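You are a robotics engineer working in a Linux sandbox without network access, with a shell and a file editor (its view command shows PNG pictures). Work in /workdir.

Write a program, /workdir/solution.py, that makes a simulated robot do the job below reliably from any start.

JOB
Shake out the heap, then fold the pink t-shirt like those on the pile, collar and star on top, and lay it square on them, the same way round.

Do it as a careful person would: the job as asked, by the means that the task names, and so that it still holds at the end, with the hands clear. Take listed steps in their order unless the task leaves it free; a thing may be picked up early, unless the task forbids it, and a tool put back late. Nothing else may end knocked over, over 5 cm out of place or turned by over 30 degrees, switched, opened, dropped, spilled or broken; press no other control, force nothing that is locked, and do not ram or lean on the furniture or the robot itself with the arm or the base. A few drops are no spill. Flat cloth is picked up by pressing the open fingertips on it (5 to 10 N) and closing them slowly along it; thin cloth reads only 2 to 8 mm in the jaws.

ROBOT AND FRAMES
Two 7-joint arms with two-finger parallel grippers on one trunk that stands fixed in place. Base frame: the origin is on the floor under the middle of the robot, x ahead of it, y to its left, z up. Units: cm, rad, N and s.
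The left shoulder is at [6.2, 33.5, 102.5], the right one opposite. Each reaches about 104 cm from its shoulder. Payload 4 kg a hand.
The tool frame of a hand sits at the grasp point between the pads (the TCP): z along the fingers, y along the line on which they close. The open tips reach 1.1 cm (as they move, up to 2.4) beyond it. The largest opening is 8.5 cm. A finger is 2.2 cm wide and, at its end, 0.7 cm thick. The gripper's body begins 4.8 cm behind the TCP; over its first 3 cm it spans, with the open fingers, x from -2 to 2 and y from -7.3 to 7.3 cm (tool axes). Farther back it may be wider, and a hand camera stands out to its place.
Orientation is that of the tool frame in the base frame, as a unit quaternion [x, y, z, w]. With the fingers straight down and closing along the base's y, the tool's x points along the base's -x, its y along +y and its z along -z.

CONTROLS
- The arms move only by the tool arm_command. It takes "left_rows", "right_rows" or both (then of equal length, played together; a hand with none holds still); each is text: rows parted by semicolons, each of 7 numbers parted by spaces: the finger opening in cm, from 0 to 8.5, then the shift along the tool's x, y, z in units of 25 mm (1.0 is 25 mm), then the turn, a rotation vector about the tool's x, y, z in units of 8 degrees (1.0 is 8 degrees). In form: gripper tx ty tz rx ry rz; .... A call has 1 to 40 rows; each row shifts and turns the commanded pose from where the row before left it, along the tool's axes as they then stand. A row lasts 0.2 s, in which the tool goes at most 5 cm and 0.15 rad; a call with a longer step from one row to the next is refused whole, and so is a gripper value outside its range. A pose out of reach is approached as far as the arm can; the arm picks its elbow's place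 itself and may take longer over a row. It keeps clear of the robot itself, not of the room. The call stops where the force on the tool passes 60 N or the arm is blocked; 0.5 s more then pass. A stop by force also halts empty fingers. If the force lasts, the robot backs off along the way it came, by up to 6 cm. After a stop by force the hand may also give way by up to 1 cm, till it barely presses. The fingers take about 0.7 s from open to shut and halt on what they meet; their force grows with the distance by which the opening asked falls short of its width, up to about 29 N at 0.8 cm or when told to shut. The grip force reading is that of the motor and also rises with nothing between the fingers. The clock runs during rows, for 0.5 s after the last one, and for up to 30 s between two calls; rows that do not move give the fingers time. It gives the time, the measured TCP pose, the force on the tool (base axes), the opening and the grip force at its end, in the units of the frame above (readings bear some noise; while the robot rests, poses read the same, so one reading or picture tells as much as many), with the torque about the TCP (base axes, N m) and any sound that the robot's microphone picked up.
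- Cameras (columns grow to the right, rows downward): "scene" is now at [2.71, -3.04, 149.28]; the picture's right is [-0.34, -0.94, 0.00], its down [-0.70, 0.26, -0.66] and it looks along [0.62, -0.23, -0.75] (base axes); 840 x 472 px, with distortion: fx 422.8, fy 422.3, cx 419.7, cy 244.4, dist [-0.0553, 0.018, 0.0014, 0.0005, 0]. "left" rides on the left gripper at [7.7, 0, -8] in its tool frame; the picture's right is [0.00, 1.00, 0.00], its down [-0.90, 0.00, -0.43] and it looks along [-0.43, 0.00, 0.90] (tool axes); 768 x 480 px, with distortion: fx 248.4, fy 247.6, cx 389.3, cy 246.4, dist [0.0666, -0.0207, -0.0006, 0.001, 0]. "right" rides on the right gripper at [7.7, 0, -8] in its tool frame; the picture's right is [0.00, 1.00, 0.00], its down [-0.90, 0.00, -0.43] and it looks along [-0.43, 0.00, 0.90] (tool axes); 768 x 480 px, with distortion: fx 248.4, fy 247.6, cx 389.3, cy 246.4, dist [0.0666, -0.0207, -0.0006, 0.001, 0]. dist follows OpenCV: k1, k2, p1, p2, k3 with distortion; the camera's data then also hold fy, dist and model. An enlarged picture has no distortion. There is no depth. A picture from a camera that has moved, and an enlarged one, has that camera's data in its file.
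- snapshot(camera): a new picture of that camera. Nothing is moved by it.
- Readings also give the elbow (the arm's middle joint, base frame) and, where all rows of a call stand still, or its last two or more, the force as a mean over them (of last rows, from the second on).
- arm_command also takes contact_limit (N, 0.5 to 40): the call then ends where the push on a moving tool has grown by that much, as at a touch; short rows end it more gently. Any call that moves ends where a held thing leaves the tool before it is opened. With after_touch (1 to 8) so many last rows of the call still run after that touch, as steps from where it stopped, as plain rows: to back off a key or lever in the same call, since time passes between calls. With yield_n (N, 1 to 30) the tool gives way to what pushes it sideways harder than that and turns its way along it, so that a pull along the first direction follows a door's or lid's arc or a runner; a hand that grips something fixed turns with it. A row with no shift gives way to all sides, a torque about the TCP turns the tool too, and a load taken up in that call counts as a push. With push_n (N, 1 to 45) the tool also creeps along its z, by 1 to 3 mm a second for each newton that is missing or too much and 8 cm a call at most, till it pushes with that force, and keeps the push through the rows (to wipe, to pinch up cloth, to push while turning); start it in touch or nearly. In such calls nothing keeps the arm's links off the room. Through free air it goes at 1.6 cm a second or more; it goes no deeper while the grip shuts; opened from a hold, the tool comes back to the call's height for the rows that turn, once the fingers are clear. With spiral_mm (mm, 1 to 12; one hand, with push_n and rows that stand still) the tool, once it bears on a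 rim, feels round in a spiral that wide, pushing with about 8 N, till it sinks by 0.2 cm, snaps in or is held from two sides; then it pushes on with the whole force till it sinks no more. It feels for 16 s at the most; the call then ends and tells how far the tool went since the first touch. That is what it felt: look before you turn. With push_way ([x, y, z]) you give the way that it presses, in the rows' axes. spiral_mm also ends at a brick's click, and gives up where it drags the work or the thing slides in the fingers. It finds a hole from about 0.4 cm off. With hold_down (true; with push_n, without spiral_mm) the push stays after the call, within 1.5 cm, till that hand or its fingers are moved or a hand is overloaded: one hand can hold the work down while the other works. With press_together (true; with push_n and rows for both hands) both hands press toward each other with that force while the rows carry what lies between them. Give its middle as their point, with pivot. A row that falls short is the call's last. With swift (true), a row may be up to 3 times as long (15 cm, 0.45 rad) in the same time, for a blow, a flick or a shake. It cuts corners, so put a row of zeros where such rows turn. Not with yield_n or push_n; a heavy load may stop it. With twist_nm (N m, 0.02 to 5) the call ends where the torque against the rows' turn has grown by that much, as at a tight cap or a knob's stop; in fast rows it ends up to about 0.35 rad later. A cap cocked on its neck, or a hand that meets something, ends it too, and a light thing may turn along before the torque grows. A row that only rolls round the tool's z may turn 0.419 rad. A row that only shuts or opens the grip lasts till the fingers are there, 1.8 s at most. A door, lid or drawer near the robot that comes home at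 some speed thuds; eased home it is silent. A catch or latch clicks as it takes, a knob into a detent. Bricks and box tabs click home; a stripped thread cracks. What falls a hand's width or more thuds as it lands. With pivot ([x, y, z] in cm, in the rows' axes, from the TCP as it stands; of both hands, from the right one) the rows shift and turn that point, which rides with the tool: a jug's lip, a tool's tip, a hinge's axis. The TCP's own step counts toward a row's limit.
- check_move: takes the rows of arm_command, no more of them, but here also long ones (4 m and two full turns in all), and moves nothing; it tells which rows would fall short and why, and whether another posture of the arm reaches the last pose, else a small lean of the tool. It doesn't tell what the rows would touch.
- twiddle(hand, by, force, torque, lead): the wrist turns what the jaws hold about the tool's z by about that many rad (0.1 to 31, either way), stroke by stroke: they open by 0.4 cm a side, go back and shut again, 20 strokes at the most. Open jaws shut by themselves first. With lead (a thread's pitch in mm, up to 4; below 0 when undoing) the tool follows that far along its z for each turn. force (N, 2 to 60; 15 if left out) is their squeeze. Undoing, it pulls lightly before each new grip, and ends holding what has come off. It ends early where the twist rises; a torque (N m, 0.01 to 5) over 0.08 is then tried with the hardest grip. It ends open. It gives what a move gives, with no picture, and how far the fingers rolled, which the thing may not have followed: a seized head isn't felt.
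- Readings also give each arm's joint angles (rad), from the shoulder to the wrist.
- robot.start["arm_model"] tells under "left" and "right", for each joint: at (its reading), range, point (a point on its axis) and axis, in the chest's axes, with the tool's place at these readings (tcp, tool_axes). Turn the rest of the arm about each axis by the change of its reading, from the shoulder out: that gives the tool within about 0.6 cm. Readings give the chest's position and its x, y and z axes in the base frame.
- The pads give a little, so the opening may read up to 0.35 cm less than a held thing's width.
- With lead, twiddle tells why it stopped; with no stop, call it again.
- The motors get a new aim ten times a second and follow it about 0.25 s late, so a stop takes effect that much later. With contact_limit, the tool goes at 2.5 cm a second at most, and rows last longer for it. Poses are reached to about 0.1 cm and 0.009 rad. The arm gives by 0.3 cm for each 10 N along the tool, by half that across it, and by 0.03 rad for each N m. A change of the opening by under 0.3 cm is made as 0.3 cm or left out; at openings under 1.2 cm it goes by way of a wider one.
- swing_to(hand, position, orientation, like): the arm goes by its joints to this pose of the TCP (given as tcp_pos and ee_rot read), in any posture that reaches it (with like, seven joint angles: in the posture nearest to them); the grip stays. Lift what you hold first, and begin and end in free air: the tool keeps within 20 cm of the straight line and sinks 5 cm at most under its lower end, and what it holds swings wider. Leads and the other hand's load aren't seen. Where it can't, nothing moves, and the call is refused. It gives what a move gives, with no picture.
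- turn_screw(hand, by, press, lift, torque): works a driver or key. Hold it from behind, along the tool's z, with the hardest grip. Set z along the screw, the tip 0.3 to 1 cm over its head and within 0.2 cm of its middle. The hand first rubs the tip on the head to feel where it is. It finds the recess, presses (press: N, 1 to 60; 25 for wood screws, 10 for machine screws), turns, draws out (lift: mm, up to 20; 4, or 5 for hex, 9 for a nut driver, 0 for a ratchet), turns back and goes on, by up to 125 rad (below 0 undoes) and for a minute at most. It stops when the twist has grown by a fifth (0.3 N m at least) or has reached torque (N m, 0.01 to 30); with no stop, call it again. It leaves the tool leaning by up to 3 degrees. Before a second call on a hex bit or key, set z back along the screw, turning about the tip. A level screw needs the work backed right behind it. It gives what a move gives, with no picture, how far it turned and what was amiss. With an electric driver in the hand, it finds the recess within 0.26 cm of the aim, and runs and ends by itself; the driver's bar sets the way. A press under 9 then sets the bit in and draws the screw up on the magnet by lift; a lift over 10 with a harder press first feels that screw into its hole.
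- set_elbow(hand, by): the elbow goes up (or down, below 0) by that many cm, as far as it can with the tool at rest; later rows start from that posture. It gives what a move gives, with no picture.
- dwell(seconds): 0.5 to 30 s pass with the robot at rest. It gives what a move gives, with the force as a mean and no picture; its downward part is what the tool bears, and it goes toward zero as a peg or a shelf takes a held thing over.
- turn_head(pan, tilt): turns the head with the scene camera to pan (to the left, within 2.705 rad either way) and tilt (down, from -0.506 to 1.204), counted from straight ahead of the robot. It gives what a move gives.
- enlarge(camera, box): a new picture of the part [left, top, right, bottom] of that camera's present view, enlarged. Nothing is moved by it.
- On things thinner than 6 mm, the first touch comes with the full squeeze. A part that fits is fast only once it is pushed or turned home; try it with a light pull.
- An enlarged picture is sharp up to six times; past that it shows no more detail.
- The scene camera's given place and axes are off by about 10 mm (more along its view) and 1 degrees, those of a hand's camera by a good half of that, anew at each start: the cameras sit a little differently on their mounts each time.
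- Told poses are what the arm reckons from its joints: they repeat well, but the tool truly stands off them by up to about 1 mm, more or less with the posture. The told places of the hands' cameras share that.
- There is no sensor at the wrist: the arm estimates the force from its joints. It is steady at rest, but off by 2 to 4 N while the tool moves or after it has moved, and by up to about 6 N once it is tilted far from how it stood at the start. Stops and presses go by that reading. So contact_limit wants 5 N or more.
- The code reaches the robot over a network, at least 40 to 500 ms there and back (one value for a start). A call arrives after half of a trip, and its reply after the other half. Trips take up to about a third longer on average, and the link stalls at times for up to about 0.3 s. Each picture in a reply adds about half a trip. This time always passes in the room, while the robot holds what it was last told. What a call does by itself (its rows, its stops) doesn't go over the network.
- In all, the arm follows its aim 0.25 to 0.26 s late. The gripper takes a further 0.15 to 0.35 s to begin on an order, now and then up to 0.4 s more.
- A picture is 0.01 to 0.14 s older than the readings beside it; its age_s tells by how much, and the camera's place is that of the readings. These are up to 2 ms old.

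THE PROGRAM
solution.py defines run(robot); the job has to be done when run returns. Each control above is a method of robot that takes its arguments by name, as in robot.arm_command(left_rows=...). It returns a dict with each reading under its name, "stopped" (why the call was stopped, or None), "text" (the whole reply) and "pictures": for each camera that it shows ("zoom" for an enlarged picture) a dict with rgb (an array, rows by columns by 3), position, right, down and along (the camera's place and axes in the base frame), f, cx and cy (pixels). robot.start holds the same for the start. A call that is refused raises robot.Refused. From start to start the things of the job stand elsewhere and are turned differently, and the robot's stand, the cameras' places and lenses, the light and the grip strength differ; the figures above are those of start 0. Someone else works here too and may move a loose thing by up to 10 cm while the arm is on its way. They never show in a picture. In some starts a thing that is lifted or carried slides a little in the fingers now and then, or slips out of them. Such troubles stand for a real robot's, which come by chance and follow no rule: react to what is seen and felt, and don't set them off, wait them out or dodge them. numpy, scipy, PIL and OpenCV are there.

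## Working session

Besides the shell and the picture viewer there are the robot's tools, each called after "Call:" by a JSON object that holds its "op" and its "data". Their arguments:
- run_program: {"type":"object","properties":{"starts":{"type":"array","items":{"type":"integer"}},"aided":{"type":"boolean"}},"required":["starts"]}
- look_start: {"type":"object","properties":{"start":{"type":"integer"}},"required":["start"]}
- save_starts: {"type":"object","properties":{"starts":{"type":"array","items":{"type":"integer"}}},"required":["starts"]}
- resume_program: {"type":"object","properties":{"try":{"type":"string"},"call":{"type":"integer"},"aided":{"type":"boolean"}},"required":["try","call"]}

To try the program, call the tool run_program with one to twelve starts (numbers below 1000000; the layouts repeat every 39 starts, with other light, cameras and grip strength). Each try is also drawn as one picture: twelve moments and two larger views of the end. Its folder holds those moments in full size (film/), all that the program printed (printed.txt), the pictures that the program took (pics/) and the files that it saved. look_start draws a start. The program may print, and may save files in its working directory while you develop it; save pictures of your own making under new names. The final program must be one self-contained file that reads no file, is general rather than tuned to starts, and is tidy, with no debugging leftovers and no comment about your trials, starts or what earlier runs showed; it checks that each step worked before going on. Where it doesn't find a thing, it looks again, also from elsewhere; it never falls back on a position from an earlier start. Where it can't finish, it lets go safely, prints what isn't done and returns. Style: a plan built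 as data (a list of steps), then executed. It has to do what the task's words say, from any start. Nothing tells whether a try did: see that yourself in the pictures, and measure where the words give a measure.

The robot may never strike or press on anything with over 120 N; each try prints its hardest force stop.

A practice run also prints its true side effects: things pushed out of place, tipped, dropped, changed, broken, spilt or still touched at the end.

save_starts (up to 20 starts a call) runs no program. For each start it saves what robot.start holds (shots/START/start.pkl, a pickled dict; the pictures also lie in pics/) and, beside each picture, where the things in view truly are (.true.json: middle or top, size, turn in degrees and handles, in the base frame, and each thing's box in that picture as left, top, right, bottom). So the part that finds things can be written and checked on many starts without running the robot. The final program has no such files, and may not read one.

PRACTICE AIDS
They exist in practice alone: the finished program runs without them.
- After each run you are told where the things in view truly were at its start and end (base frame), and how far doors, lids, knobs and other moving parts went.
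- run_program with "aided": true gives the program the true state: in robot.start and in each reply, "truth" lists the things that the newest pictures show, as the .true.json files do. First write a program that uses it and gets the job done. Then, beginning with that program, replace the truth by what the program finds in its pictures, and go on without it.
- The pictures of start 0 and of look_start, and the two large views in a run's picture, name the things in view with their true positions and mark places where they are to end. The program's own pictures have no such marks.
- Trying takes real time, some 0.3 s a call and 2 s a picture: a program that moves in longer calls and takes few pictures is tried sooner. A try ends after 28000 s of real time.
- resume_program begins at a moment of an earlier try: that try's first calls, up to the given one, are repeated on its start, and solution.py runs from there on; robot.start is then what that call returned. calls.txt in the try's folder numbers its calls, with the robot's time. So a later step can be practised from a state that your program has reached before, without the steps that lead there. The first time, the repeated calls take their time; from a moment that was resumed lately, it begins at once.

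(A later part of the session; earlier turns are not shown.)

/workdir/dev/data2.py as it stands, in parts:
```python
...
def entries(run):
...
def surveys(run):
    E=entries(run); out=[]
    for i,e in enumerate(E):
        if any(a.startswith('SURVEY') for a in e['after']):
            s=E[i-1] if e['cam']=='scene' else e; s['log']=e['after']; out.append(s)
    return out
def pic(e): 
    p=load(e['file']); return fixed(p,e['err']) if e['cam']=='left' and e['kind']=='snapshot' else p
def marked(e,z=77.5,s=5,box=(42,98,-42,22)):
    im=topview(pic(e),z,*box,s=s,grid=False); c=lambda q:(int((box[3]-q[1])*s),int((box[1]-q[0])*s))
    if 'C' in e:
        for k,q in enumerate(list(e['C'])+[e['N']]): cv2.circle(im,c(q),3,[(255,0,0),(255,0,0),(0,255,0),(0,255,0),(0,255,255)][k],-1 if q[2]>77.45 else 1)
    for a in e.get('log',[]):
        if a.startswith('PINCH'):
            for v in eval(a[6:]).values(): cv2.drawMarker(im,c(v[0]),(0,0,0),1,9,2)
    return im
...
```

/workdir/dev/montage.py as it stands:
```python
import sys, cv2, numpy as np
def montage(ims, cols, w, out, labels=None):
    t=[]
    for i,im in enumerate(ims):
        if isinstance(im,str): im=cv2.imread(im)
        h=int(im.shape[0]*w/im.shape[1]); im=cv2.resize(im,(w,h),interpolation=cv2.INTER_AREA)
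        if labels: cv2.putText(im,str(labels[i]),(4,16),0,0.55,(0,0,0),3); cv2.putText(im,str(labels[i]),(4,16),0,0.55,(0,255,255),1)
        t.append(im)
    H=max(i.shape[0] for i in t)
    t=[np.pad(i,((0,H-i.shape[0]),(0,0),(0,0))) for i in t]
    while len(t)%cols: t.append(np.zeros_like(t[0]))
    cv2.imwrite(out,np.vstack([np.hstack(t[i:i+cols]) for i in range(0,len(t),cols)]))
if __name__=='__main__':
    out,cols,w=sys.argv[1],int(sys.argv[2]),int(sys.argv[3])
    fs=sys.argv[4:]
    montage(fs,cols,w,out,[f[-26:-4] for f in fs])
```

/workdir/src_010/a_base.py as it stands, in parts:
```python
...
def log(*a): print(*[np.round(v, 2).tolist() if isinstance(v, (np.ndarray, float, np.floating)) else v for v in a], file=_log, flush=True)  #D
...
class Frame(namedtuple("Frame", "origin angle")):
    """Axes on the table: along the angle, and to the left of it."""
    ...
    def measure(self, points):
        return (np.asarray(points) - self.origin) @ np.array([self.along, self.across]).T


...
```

```bash
cd /workdir; cd dev; cat > v_end.py <<'E'
import data2,sys,glob,numpy as np,cv2
from montage import montage
ims=[];lab=[]
runs=sorted(glob.glob('/workdir/runs/'+sys.argv[2]+'_*'))
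rows=[[],[],[]]
for run in runs:
    S=data2.surveys(run); t=run.split('start')[-1]
    idx=[i for i,e in enumerate(S) if any(a.startswith('BUNDLE') for a in e['log']) and e['step'].startswith('fold the hem')]
    if not idx: continue
    i=idx[-1]; j=max(k for k in range(i) if not S[k]['step'].startswith('fold the hem')) if any(not S[k]['step'].startswith('fold the hem') for k in range(i)) else i-1
    y=S[i]['N'][1]+1 if 'N' in S[i] else -5
    rows[0].append((data2.marked(S[j],78.0,8,(44,94,y-15,y+15)),t))
    a=data2.marked(S[i],79.5,8,(44,74,y-15,y+15))
    E=[e for e in data2.entries(run) if e['step'].startswith('lay it') and e['cam']=='left' and e['kind']=='snapshot']
    b=np.zeros_like(a)
    if E:
        e=E[-1]; p=data2.pic(e); x,y=p['position'][0]-2,p['position'][1]; b=data2.marked(e,82.5,8,(x-15,x+15,y-15,y+15))
    rows[1].append((a,t)); rows[2].append((b,t))
ims=[np.vstack([rows[k][i][0][:,:240] for k in range(3)]) for i in range(len(rows[0]))]
montage(ims,len(ims),min(240,2000//len(ims)),sys.argv[1],[r[1] for r in rows[0]])
E
python v_end.py /workdir/view/a.png 010; cd ../runs; for s in 010_*; do echo "$s $(grep -E '^(HEM|TOP|PAIR|SINGLE|TROUBLE)' $s/log.txt | awk '{printf substr($1,1,3)" "}') | $(grep '^BUNDLE' $s/log.txt | tail -1 | cut -c8-) | $(grep '^NEAT' $s/log.txt | cut -c7-)"; done
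```

```text
010_start35 PAI PAI PAI HEM HEM TOP HEM  | [11.57, 0.02] -1.55 -2.1 0.8 0.93 21.6 | rise 3.82 edges 1.4 size -1.7 1.2 sticks 1.2 star [1.22, -0.28] centre [0.23, -0.02] turn 1.83
010_start36 PAI TOP HEM TOP  | [11.58, 0.07] 2.66 -1.9 1.2 0.96 21.9 | rise 3.65 edges 1.5 size -0.3 2.1 sticks 0.99 star [1.14, 0.15] centre [0.25, -0.17] turn 1.51
010_start37 PAI TOP HEM  | [10.45, -0.64] -2.69 -0.3 1.7 0.93 21.4 | rise 3.28 edges 1.44 size -1.1 2.5 sticks 1.09 star [2.13, 0.7] centre [0.04, -0.1] turn -0.52
010_start38 PAI PAI PAI TOP HEM  | [11.59, -0.52] 0.33 -1.7 1.2 0.96 22.0 | rise 3.46 edges 2.24 size -0.6 3.3 sticks 0.9 star [1.78, 0.51] centre [0.34, -0.34] turn 1.37
010_start39 PAI PAI PAI HEM TRO  | [10.8, -0.26] -1.32 -0.9 1.6 0.96 21.3 | rise 3.46 edges 1.19 size -1.0 1.7 sticks 0.4 star [1.77, -0.32] centre [0.0, 0.32] turn -0.09
010_start40 PAI TOP HEM TOP TRO  | [11.4, 0.41] -0.97 -1.9 0.2 0.95 21.5 | rise 3.61 edges 1.1 size -0.1 1.2 sticks 0.57 star [2.7, -1.2] centre [0.55, 0.0] turn 2.68
010_start41 PAI TOP HEM  | [11.17, -0.23] -2.09 -1.8 1.8 0.94 21.2 | rise 3.32 edges 1.54 size -1.2 2.9 sticks 0.94 star [1.81, -0.45] centre [-0.18, -0.08] turn 0.05
010_start42 PAI PAI PAI TOP HEM TOP  | [11.11, -0.58] 0.67 -1.7 0.6 0.93 21.1 | rise 3.25 edges 1.08 size -0.8 1.1 sticks 0.21 star [0.83, 0.2] centre [0.11, 0.35] turn 1.05
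010_start43 PAI TOP PAI TOP TRO  | [12.01, -0.5] 1.4 -1.9 2.5 0.95 22.2 | rise 3.36 edges 1.84 size 0.7 2.9 sticks 0.88 star [1.89, 1.62] centre [0.86, 0.03] turn 1.85
010_start44 PAI PAI HEM HEM TOP  | [11.57, 0.25] -0.93 -2.0 0.4 0.94 21.5 | rise 3.89 edges 1.72 size -0.1 0.8 sticks 1.75 star [2.96, -0.75] centre [0.76, 0.16] turn 5.18
010_start45 PAI HEM HEM TOP TRO  | [10.66, 0.27] 0.08 -0.9 0.4 0.98 21.2 | rise 3.79 edges 0.69 size -0.5 0.0 sticks 1.24 star [1.27, -1.59] centre [0.1, -0.28] turn -2.02
010_start46 PAI PAI TOP HEM TOP HEM  | [11.57, 0.39] 0.61 -1.8 0.9 0.96 21.6 | rise 3.48 edges 1.99 size 0.0 2.2 sticks 0.67 star [1.93, -0.55] centre [0.35, -0.46] turn -2.35
```

View /workdir/view/a.png

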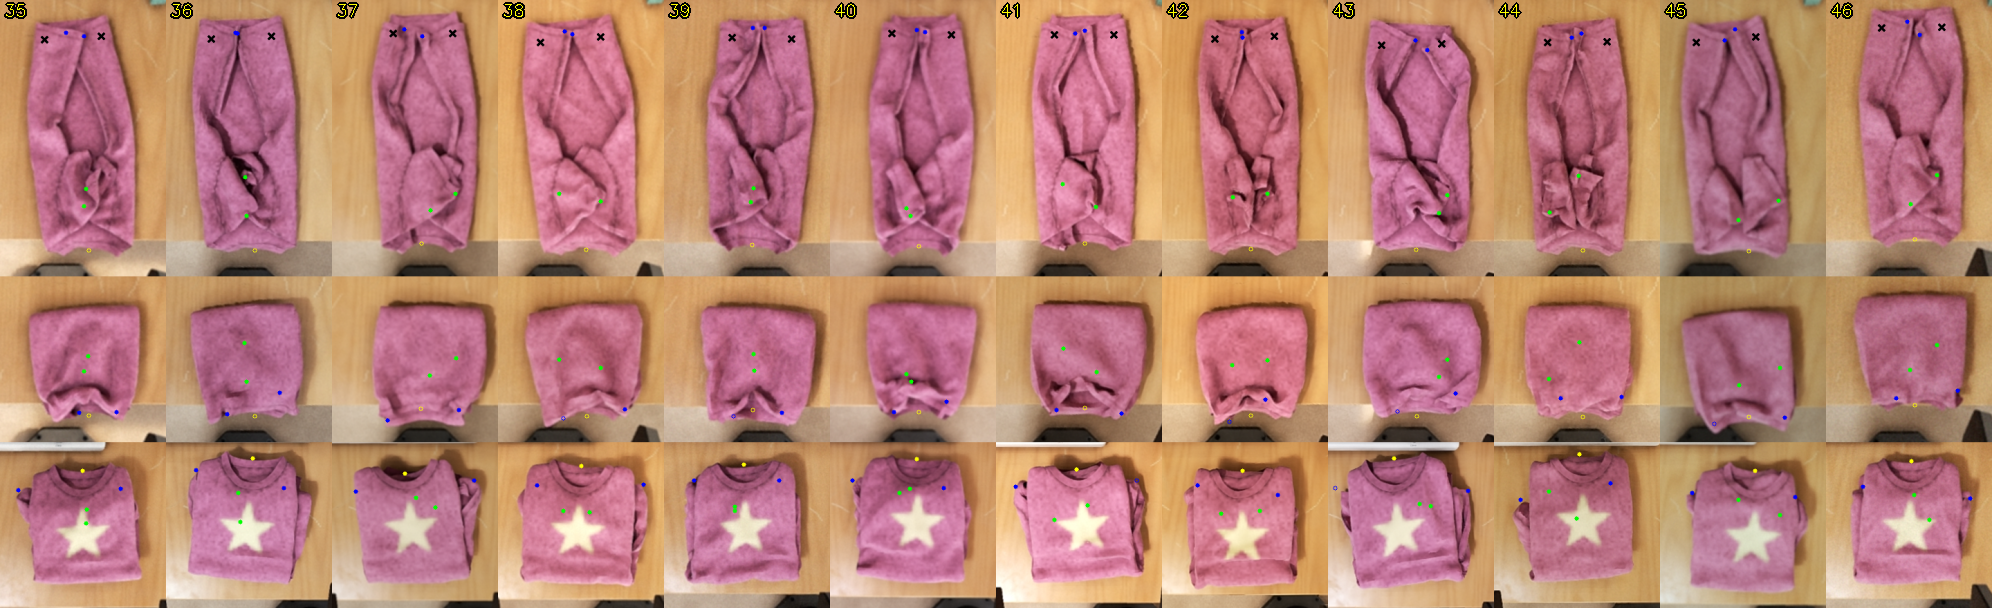

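```bash
cd /workdir/dev; cat > v_mid.py <<'E'
import data2,sys,glob,numpy as np,cv2
from montage import montage
ims=[];lab=[]
for r in sys.argv[3:]:
    E=[e for e in data2.entries('/workdir/runs/'+r) if e['step'].startswith(sys.argv[2]) and e['kind']=='enlarge']
    for e in E[-4:]:
        im=cv2.imread(e['file']); h,w=im.shape[:2]; ims.append(im[int(h*.05):int(h*.98),int(w*.2):int(w*.8)]); lab.append(f"{r[-2:]}:{e['call']}")
        print(lab[-1],e['C'][:2].tolist())
montage(ims,4,480,sys.argv[1],lab)
E
python v_mid.py /workdir/view/a.png "fold the hem" 010_start36 010_start38 010_start41
```

```text
36:92 [[71.7, -1.0, 92.6], [69.5, -5.0, 92.5]]
36:95 [[53.1, -1.1, 85.8], [54.6, -8.1, 81.7]]
36:98 [[50.2, -0.5, 81.7], [52.9, -8.7, 78.8]]
36:101 [[49.2, 0.6, 79.5], [52.9, -9.0, 78.5]]
38:102 [[70.3, -5.7, 91.9], [68.3, -8.5, 92.5]]
38:105 [[50.8, -5.0, 84.6], [53.2, -12.5, 82.7]]
38:108 [[48.2, -4.9, 79.9], [50.1, -14.0, 79.0]]
38:111 [[48.2, -4.2, 77.0], [50.0, -15.4, 78.6]]
41:82 [[69.2, -2.4, 92.8], [67.9, -8.7, 91.5]]
41:85 [[55.0, -2.1, 87.1], [53.4, -10.4, 84.3]]
41:88 [[51.1, -1.6, 83.3], [49.8, -11.0, 80.3]]
41:91 [[50.0, -1.0, 79.0], [49.1, -12.9, 78.2]]
```

View /workdir/view/a.png

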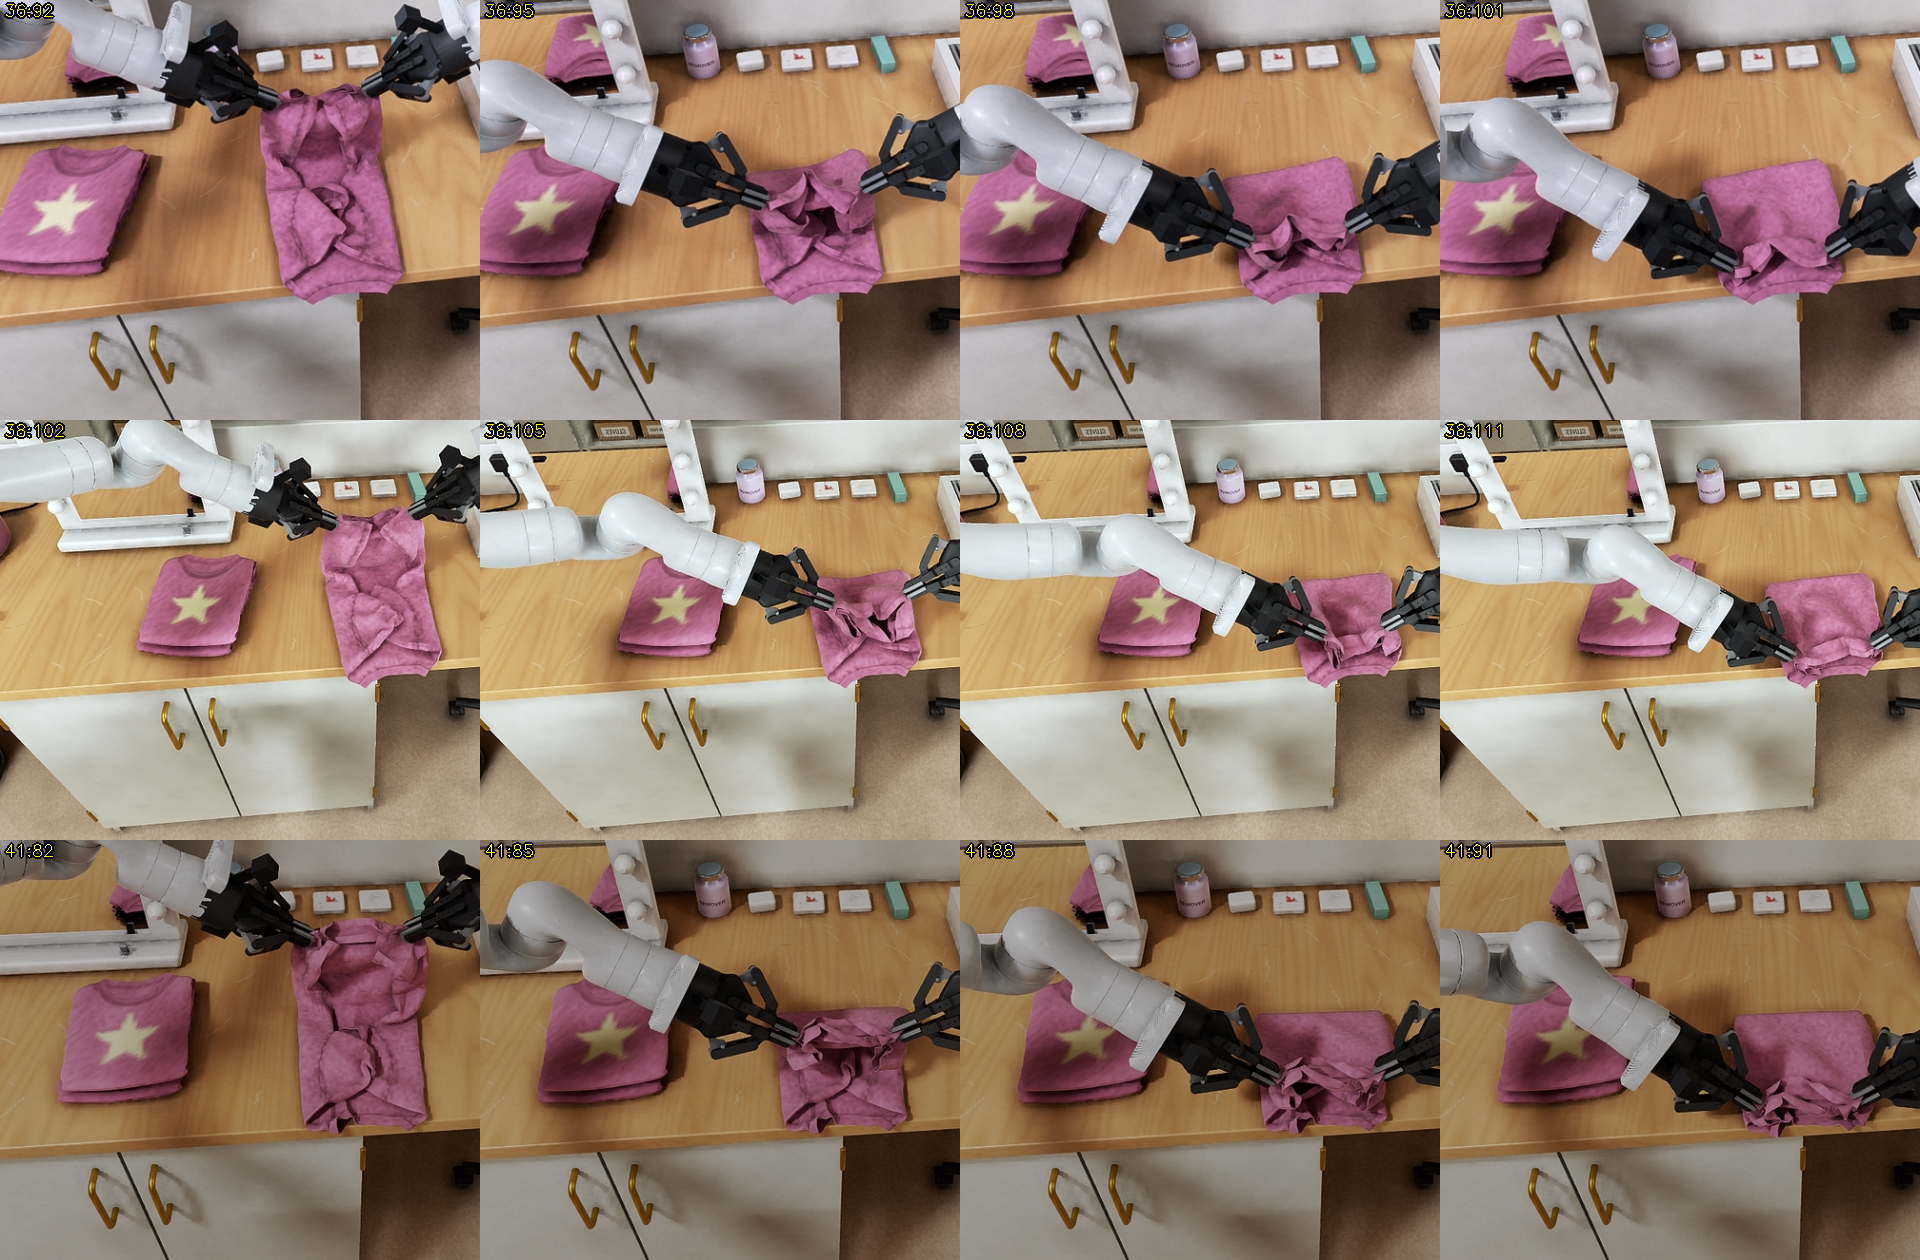

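```bash
cd /workdir/dev; cat > corners.py <<'E'
import data2,sys,glob,re,numpy as np
sys.path.insert(0,'/workdir'); import solution as S
for run in sorted(sum([glob.glob('/workdir/runs/'+a+'*') for a in sys.argv[1:]],[])):
    E=data2.entries(run); L=[e for e in E if e['step'].startswith('lay it') and 'C' in e]
    if not L: continue
    ln=[l for l in open(run+'/log.txt') if l.startswith('pile')][0]; v=[float(x) for x in re.findall(r'-?[\d.]+',ln)]; P=S.Frame(np.array(v[:2]),v[2])
    b=[e for e in data2.surveys(run) if e['step'].startswith('fold the hem')][-1]; h=[e for e in L if e['kind']=='enlarge'][0]; e=L[-1]
    f=lambda a:' '.join(f'({x:5.1f},{y:5.1f})' for x,y in sorted(a.tolist(),key=lambda q:q[1]))
    print(run[-11:],'table',f(b['C'][:2,:2]-b['N'][:2]),'| hang',f(P.measure(h['C'][:2,:2])-P.measure(h['N'][:2])),'| pile',f(P.measure(e['C'][:2,:2])),np.round(e['C'][:2,2],1),'neck',P.measure(e['N'][:2]).round(1),e['top'])
E
python corners.py 009 010; python - <<'E'
import data2,cv2
from montage import montage
ims=[];lab=[]
for r in ('009_start22','009_start26','010_start36','010_start39','010_start41','010_start42'):
    E=[e for e in data2.entries('/workdir/runs/'+r) if e['step'].startswith('lay it')]
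    i=[k for k,e in enumerate(E) if e['kind']=='enlarge'][0]
    ims.append(cv2.imread(E[i+1]['file'])[60:480,134:634]); lab.append(r)
montage(ims,6,330,'/workdir/view/a.png',lab)
E
```

```text
009_start22 table (  7.9, -5.2) ( 11.9,  2.3) | hang ( -3.6, -6.2) ( -3.3,  5.4) | pile (  3.6, -7.1) (  2.9,  8.7) [82.  82.1] neck [13.2 -0.3] 85.1
009_start26 table (  9.8, -5.9) (  5.0,  2.1) | hang ( -1.0,-10.3) ( -1.9,  3.5) | pile (  4.6, -5.5) (  3.8,  6.7) [81.7 81.7] neck [12.7  2.3] 84.8
009_start29 table ( 12.4, -4.1) (  6.1,  2.5) | hang ( -2.3, -6.5) ( -3.9,  6.2) | pile (  3.2,-10.9) (  6.1,  6.6) [82.4 83. ] neck [13.  -1.3] 84.8
009_start32 table (  6.2, -5.9) (  5.3,  4.2) | hang (  1.1,-10.0) ( -0.7,  7.2) | pile (  5.6,-11.9) (  4.8,  7.7) [82.6 80.2] neck [ 9.9 -1.2] 84.7
010_start35 table (  0.6, -5.0) (  0.5,  1.7) | hang ( -2.2, -6.8) ( -2.7,  9.4) | pile (  6.4, -7.1) (  8.0, 11.3) [80.3 83.1] neck [10.3 -0.7] 85.2
010_start36 table (  4.3, -4.6) (  0.4,  5.0) | hang ( -2.5, -5.2) ( -2.5, 10.6) | pile (  6.7, -5.5) (  7.9, 10.7) [79.1 82.1] neck [11.3  0.8] 84.9
010_start37 table ( -0.3, -6.9) ( -2.2,  6.0) | hang ( -1.7,-10.5) ( -4.7,  8.6) | pile (  8.0,-10.7) (  6.4, 10.7) [81.9 80. ] neck [9.5 1.7] 85.1
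010_start38 table (  1.2, -6.9) ( -0.4,  4.2) | hang ( -0.9,-11.2) ( -2.6,  6.6) | pile (  8.7,-10.4) (  6.7,  8.7) [82.1 79.4] neck [10.9  1.1] 84.8
010_start39 table ( -0.5, -5.3) ( -1.1,  3.4) | hang ( -3.2, -6.6) ( -2.9,  6.9) | pile (  7.5, -6.6) (  8.0,  8.7) [82.1 82.6] neck [10.6 -0.4] 84.9
010_start40 table (  1.9, -5.0) (  0.1,  4.4) | hang ( -2.4, -5.3) ( -3.8, 10.8) | pile (  6.9, -5.3) (  6.9, 11.3) [78.2 82.6] neck [11.7  0. ] 85.0
010_start41 table ( -1.0, -6.7) ( -0.4,  5.1) | hang ( -0.7,-10.8) ( -2.1,  9.7) | pile (  6.9,-10.5) (  7.5, 11.3) [80.8 77.4] neck [9.8 0.1] 84.6
010_start42 table (  2.9, -2.7) ( -1.1,  3.8) | hang ( -2.4, -5.9) ( -2.1,  6.6) | pile (  5.8, -6.1) (  7.7,  8.3) [82.7 83.3] neck [10.2  0.2] 85.0
010_start43 table (  4.1, -7.1) (  0.9,  3.4) | hang ( -1.5,-10.9) ( -2.2,  8.6) | pile (  5.6,-11.2) (  7.7, 12.7) [77.3 78.2] neck [12.4  1.7] 84.6
010_start44 table (  3.6, -7.0) (  3.3,  4.0) | hang ( -0.6, -4.7) ( -4.3, 12.2) | pile (  7.3, -5.6) (  4.2, 10.6) [78.4 81.8] neck [12.5 -0. ] 84.8
010_start45 table ( -0.1, -6.6) ( -1.3,  6.2) | hang ( -3.8, -6.4) ( -2.3,  8.8) | pile (  6.1, -9.1) (  6.6,  9.5) [82.6 81.4] neck [10.8 -1.9] 85.1
010_start46 table (  2.6, -7.8) (  1.2,  3.3) | hang ( -3.3, -8.9) ( -3.9,  8.2) | pile (  4.6,-11.4) (  7.1,  8.0) [81.7 82.7] neck [11.5 -0.8] 84.7
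```

View /workdir/view/a.png

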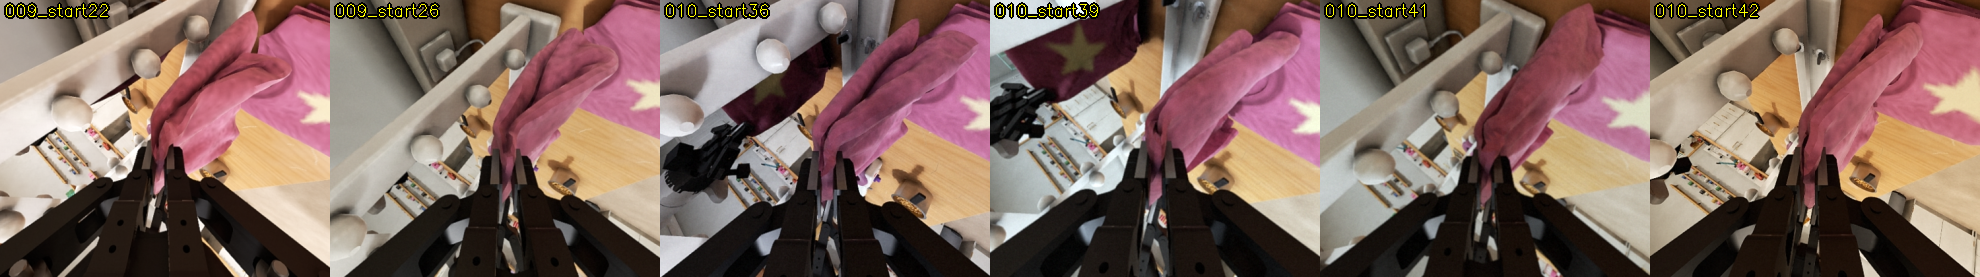

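```bash
cd /workdir && wc -l src/*.py && cat src/a_base.py
```

```text
  270 src/a_base.py
  291 src/b_see.py
    6 src/build.py
  707 src/c_job.py
 1274 total
"""Shake out the pink t-shirt, fold it like those on the pile and lay it on them.

Lengths are in cm and angles in degrees, in the robot's base frame.
"""
import itertools
import os, time  #D
from collections import namedtuple

import cv2
import numpy as np
from scipy import ndimage, optimize
from scipy.spatial.transform import Rotation

HANDS = ("left", "right")
SIDE = {"left": 1, "right": -1}
OTHER = {"left": "right", "right": "left"}
UP = np.array([0.0, 0.0, 1.0])

# The fixed furniture: the table's top and front edge, the back of its free part,
# and the boxes (low corner, high corner) that the hands keep out of.
TABLE, FRONT, BACK = 77.0, 50.0, 93.5
EXTRACTOR = ((73.5, -58.0, TABLE), (95.0, -29.5, TABLE + 7))
MIRROR = ((83.0, 21.0, TABLE), (105.0, 70.0, TABLE + 55))
SUNDRIES = ((BACK, -70.0, TABLE), (110.0, 70.0, TABLE + 5))

_log = open("log.txt", "w") if "runs" in os.getcwd() else None  #D
def log(*a): print(*[np.round(v, 2).tolist() if isinstance(v, (np.ndarray, float, np.floating)) else v for v in a], file=_log, flush=True)  #D
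START = int(os.getcwd().split("start")[-1]) if _log else int(os.environ.get("START", 0))  #D


class Trouble(Exception):
    """A step has not had the result that it should have."""


# ---------------------------------------------------------------- geometry

def unit(vector):
    return np.asarray(vector, float) / max(np.linalg.norm(vector), 1e-9)


def way(angle):
    return np.array([np.cos(np.radians(angle)), np.sin(np.radians(angle))])


def bearing(vector):
    return float(np.degrees(np.arctan2(vector[1], vector[0])))


def wrap(angle):
    return (angle + 180) % 360 - 180


def distance(a, b):
    return np.linalg.norm(np.subtract(a, b), axis=-1)


class Frame(namedtuple("Frame", "origin angle")):
    """Axes on the table: along the angle, and to the left of it."""

    @property
    def along(self):
        return way(self.angle)

    @property
    def across(self):
        return way(self.angle + 90)

    def place(self, points):
        return self.origin + np.asarray(points) @ np.array([self.along, self.across])

    def measure(self, points):
        return (np.asarray(points) - self.origin) @ np.array([self.along, self.across]).T


# ---------------------------------------------------------------- poses of the hands

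Pose = namedtuple("Pose", "pos rot gap")
Leg = namedtuple("Leg", "poses pace")  # hand -> Pose, and the most cm in one row
FAST, BRISK, GENTLE = 12.0, 6.0, 3.0
UPPER_ARM, FOREARM, WRIST_TO_TCP, WRIST_REACH = 42.1, 31.4, 31.0, 70.5


def shoulder(hand):
    return np.array([6.2, 33.5 * SIDE[hand], 102.5])


def aimed(fingers, camera_side):
    """The tool's orientation from the way its fingers point and the side its camera is on."""
    z = unit(fingers)
    x = unit(camera_side - (camera_side @ z) * z)
    return Rotation.from_matrix(np.column_stack([x, np.cross(z, x), z]))


def slanted(heading, lean, tilt=0.0):
    """Fingers that lean from straight down towards the heading, and tilt to the left of it."""
    return np.r_[np.tan(np.radians(lean)) * way(heading) + np.tan(np.radians(tilt)) * way(heading + 90), -1]


def facing(heading, lean, tilt=0.0):
    return aimed(slanted(heading, lean, tilt), np.r_[way(heading), 0])


def tips_at(xy, z, rot, gap=0.0):
    """The pose with the middle of the finger tips over xy and their lowest corner at z."""
    length = np.sqrt(5.7 ** 2 - (gap / 2 - 0.55) ** 2) - 3.3
    x_axis, y_axis, z_axis = rot.as_matrix().T
    drop = 1.1 * abs(x_axis[2]) + (gap / 2 + 0.7) * abs(y_axis[2])
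    return Pose(np.r_[xy, z + drop] - length * z_axis, rot, gap)


def raised(pose, height):
    return pose._replace(pos=pose.pos + height * UP)


def wrist(pose):
    return pose.pos - pose.rot.apply([0, 0, WRIST_TO_TCP])


def elbow(hand, pose):
    line = wrist(pose) - shoulder(hand)
    span = min(np.linalg.norm(line), UPPER_ARM + FOREARM)
    along = (UPPER_ARM ** 2 - FOREARM ** 2 + span ** 2) / (2 * span)
    lift = np.sqrt(max(UPPER_ARM ** 2 - along ** 2, 0))
    line = unit(line)
    return shoulder(hand) + along * line + lift * unit(UP - line[2] * line)


def in_reach(hand, pose):
    return distance(wrist(pose), shoulder(hand)) < WRIST_REACH


def across_chest(hand, pose):
    """Whether the arm would have to reach so far to the other side that it meets the trunk."""
    return SIDE[hand] * bearing(wrist(pose) - shoulder(hand)) < -42


def reaching(hand, xy, z, fingers, camera_side, gap=0.0):
    """Like tips_at, but the fingers swing away from the shoulder as far as reach demands."""
    outward = unit(np.r_[xy, z] - shoulder(hand))
    for share in np.arange(0, 4, 0.04):
        pose = tips_at(xy, z, aimed(unit(fingers) + share * outward, camera_side), gap)
        if in_reach(hand, pose):
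            break
    return pose


def carrying(hand, xy, z, heading, lean, tilt=0.0):
    return reaching(hand, xy, z, slanted(heading, lean, tilt), np.r_[way(heading), 0])


# Balls (x, y, z, radius) in the tool's frame that cover the gripper, its camera and the wrist.
HAND_BALLS = np.array([(0, -2.3, 1.2, 1.3), (0, 2.3, 1.2, 1.3), (0, -2, -1, 1.6), (0, 2, -1, 1.6), (0, -4, -6, 2.4), (0, 4, -6, 2.4),
                       (7.7, -3, -9.5, 2.3), (7.7, 3, -9.5, 2.3), *((0, 0, -back, 4.7) for back in (11, 16, 21, 26, 31))])


def balls(hand, pose):
    centres = np.vstack([pose.pos + pose.rot.apply(HAND_BALLS[:, :3]), np.linspace(wrist(pose), elbow(hand, pose), 7)])
    return centres, np.r_[HAND_BALLS[:, 3], np.full(7, 5.2)]


def gap_between(first, second):
    return (distance(first[0][:, None], second[0]) - first[1][:, None] - second[1]).min()


def gap_to_boxes(body, boxes):
    centres, radii = body
    return min((distance(centres, np.clip(centres, low, high)) - radii).min() for low, high in boxes)


def between(start, end, share):
    turn = (start.rot.inv() * end.rot).as_rotvec()
    return Pose(start.pos + share * (end.pos - start.pos), start.rot * Rotation.from_rotvec(share * turn), end.gap)


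def clearance(start, legs):
    """The least distance between the two arms on their way through the legs."""
    least = np.inf
    for leg in legs:
        end = {**start, **leg.poses}
        for share in np.linspace(0.125, 1, 8):
            least = min(least, gap_between(*(balls(h, between(start[h], end[h], share)) for h in HANDS)))
        start = end
    return least


class Arms:
    """Plays legs of motion, and keeps track of the poses that the robot was told."""

    def __init__(self, robot):
        self.robot = robot
        self.reading = robot.start
        self.told = {hand: self.measured(hand, min(robot.start[hand + "_finger_gap"], 8.5)) for hand in HANDS}
        self.count = 0  #D

    def call(self, control, **arguments):
        began = time.time()  #D
        reply = getattr(self.robot, control)(**arguments)
        if "left_tcp_pos" in reply:
            self.reading = reply
        self.count += 1  #D
        for q in (reply.get("truth") or []) if reply.get("pictures") else []:  #D
            if q["name"] == "pink t-shirt": log("  T", self.count, arguments.get("camera"), q["own_corners"], q["neck"], q["lies_open"], q["top_z"], {k: v for k, v in q.items() if k not in ("name", "own_corners", "neck", "lies_open", "top_z", "box", "centre")})  #D
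        if control not in ("snapshot", "enlarge"): log(f"#{self.count} t={reply.get('time_s')} n={next((len(v.split(';')) for k, v in arguments.items() if 'rows' in k), 0)} real={time.time() - began:.0f} {(reply.get('stopped') or '')[:70]}", *(f"{h[0]}:{reply.get(h + '_tcp_pos')} g{reply.get(h + '_finger_gap')} F{reply.get(h + '_contact_force')} q{reply.get(h + '_joint angles')[5:]}" for h in HANDS if h + "_rows" in arguments))  #D
        else: log("  P", self.count, control, arguments.get("camera"))  #D
        return reply

    def measured(self, hand, gap):
        return Pose(np.array(self.reading[hand + "_tcp_pos"], float), Rotation.from_quat(self.reading[hand + "_ee_rot"]), gap)

    def holding(self):
        return [hand for hand in HANDS if self.told[hand].gap == 0 and self.reading[hand + "_finger_gap"] > 0.1]

    def rows(self, leg, hands):
        goals = {hand: leg.poses.get(hand, self.told[hand]) for hand in hands}
        turns = {hand: (self.told[hand].rot.inv() * goals[hand].rot).as_rotvec() for hand in hands}
        length = max(max(distance(goals[hand].pos, self.told[hand].pos), np.linalg.norm(turns[hand]) / 0.033) for hand in hands)
        count = max(1, int(np.ceil(length / leg.pace)))
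        for index in range(count):
            row = {}
            for hand in hands:
                start, turn = self.told[hand], turns[hand] / count
                shift = (start.rot * Rotation.from_rotvec(turn * index)).inv().apply(goals[hand].pos - start.pos) / count
                row[hand] = np.r_[goals[hand].gap, shift / 2.5, np.degrees(turn) / 8]
            yield row
        self.told.update(goals)

    def play(self, legs, **options):
        """Runs the legs; False if the robot stopped on the way."""
        hands = [hand for hand in HANDS if any(hand in leg.poses for leg in legs)]
        rows = [row for leg in legs for row in self.rows(leg, hands)]
        for first in range(0, len(rows), 40):
            part = rows[first:first + 40]
            texts = {hand + "_rows": ";".join(" ".join(f"{value:.4f}" for value in row[hand]) for row in part) for hand in hands}
            swift = any(np.linalg.norm(row[hand][1:4]) > 1.99 or np.linalg.norm(row[hand][4:]) > 1.07 for row in part for hand in hands)
            reply = self.call("arm_command", **texts, **options, **({"swift": True} if swift else {}))
            stopped = reply["stopped"] or "out of reach" in reply["text"]
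            if stopped:
                break
        missed = max(distance(self.measured(hand, 0).pos, self.told[hand].pos) for hand in hands)
        if missed > 1.1 and "contact_limit" not in options or "out of reach" in reply["text"]: log("   MISSED", missed, {h: np.round(self.told[h].pos, 1).tolist() for h in hands}, [l for l in reply["text"].splitlines() if "reach" in l])  #D
        twist = max((self.measured(h, 0).rot.inv() * self.told[h].rot).magnitude() for h in hands)  #D
        if twist > 0.05: log("   TWIST", twist)  #D
        if stopped or missed > 2.5:
            for hand in hands:
                shut = self.reading[hand + "_finger_gap"] < 2
                self.told[hand] = self.measured(hand, 0.0 if shut else min(self.reading[hand + "_finger_gap"], 8.5))
            return False
        return True

    def move(self, legs):
        if not self.play(legs):
            raise Trouble("an arm stopped on its way, or the cloth slipped")

    def swing(self, hand, pose, like):
        """Takes the hand to the pose by the arm's joints, into a posture like the given one."""
        self.call("swing_to", hand=hand, position=pose.pos.tolist(), orientation=pose.rot.as_quat().tolist(), like=like)
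        log("SWING", hand, self.reading[hand + "_joint angles"], self.reading[hand + "_tcp_pos"])  #D
        self.told[hand] = self.measured(hand, self.told[hand].gap)

    def route(self, start, goals):
        """Legs to the goals: both arms at once, or one after the other where they would meet."""
        orders = [[Leg(goals, FAST)]]
        if len(goals) == 2:
            orders += [[Leg({hand: goals[hand]}, FAST) for hand in order] for order in (HANDS, HANDS[::-1])]
        return max(orders, key=lambda legs: min(clearance(start, legs), 4.0))

    def look(self, camera):
        return self.call("snapshot", camera=camera)["pictures"][camera]
```

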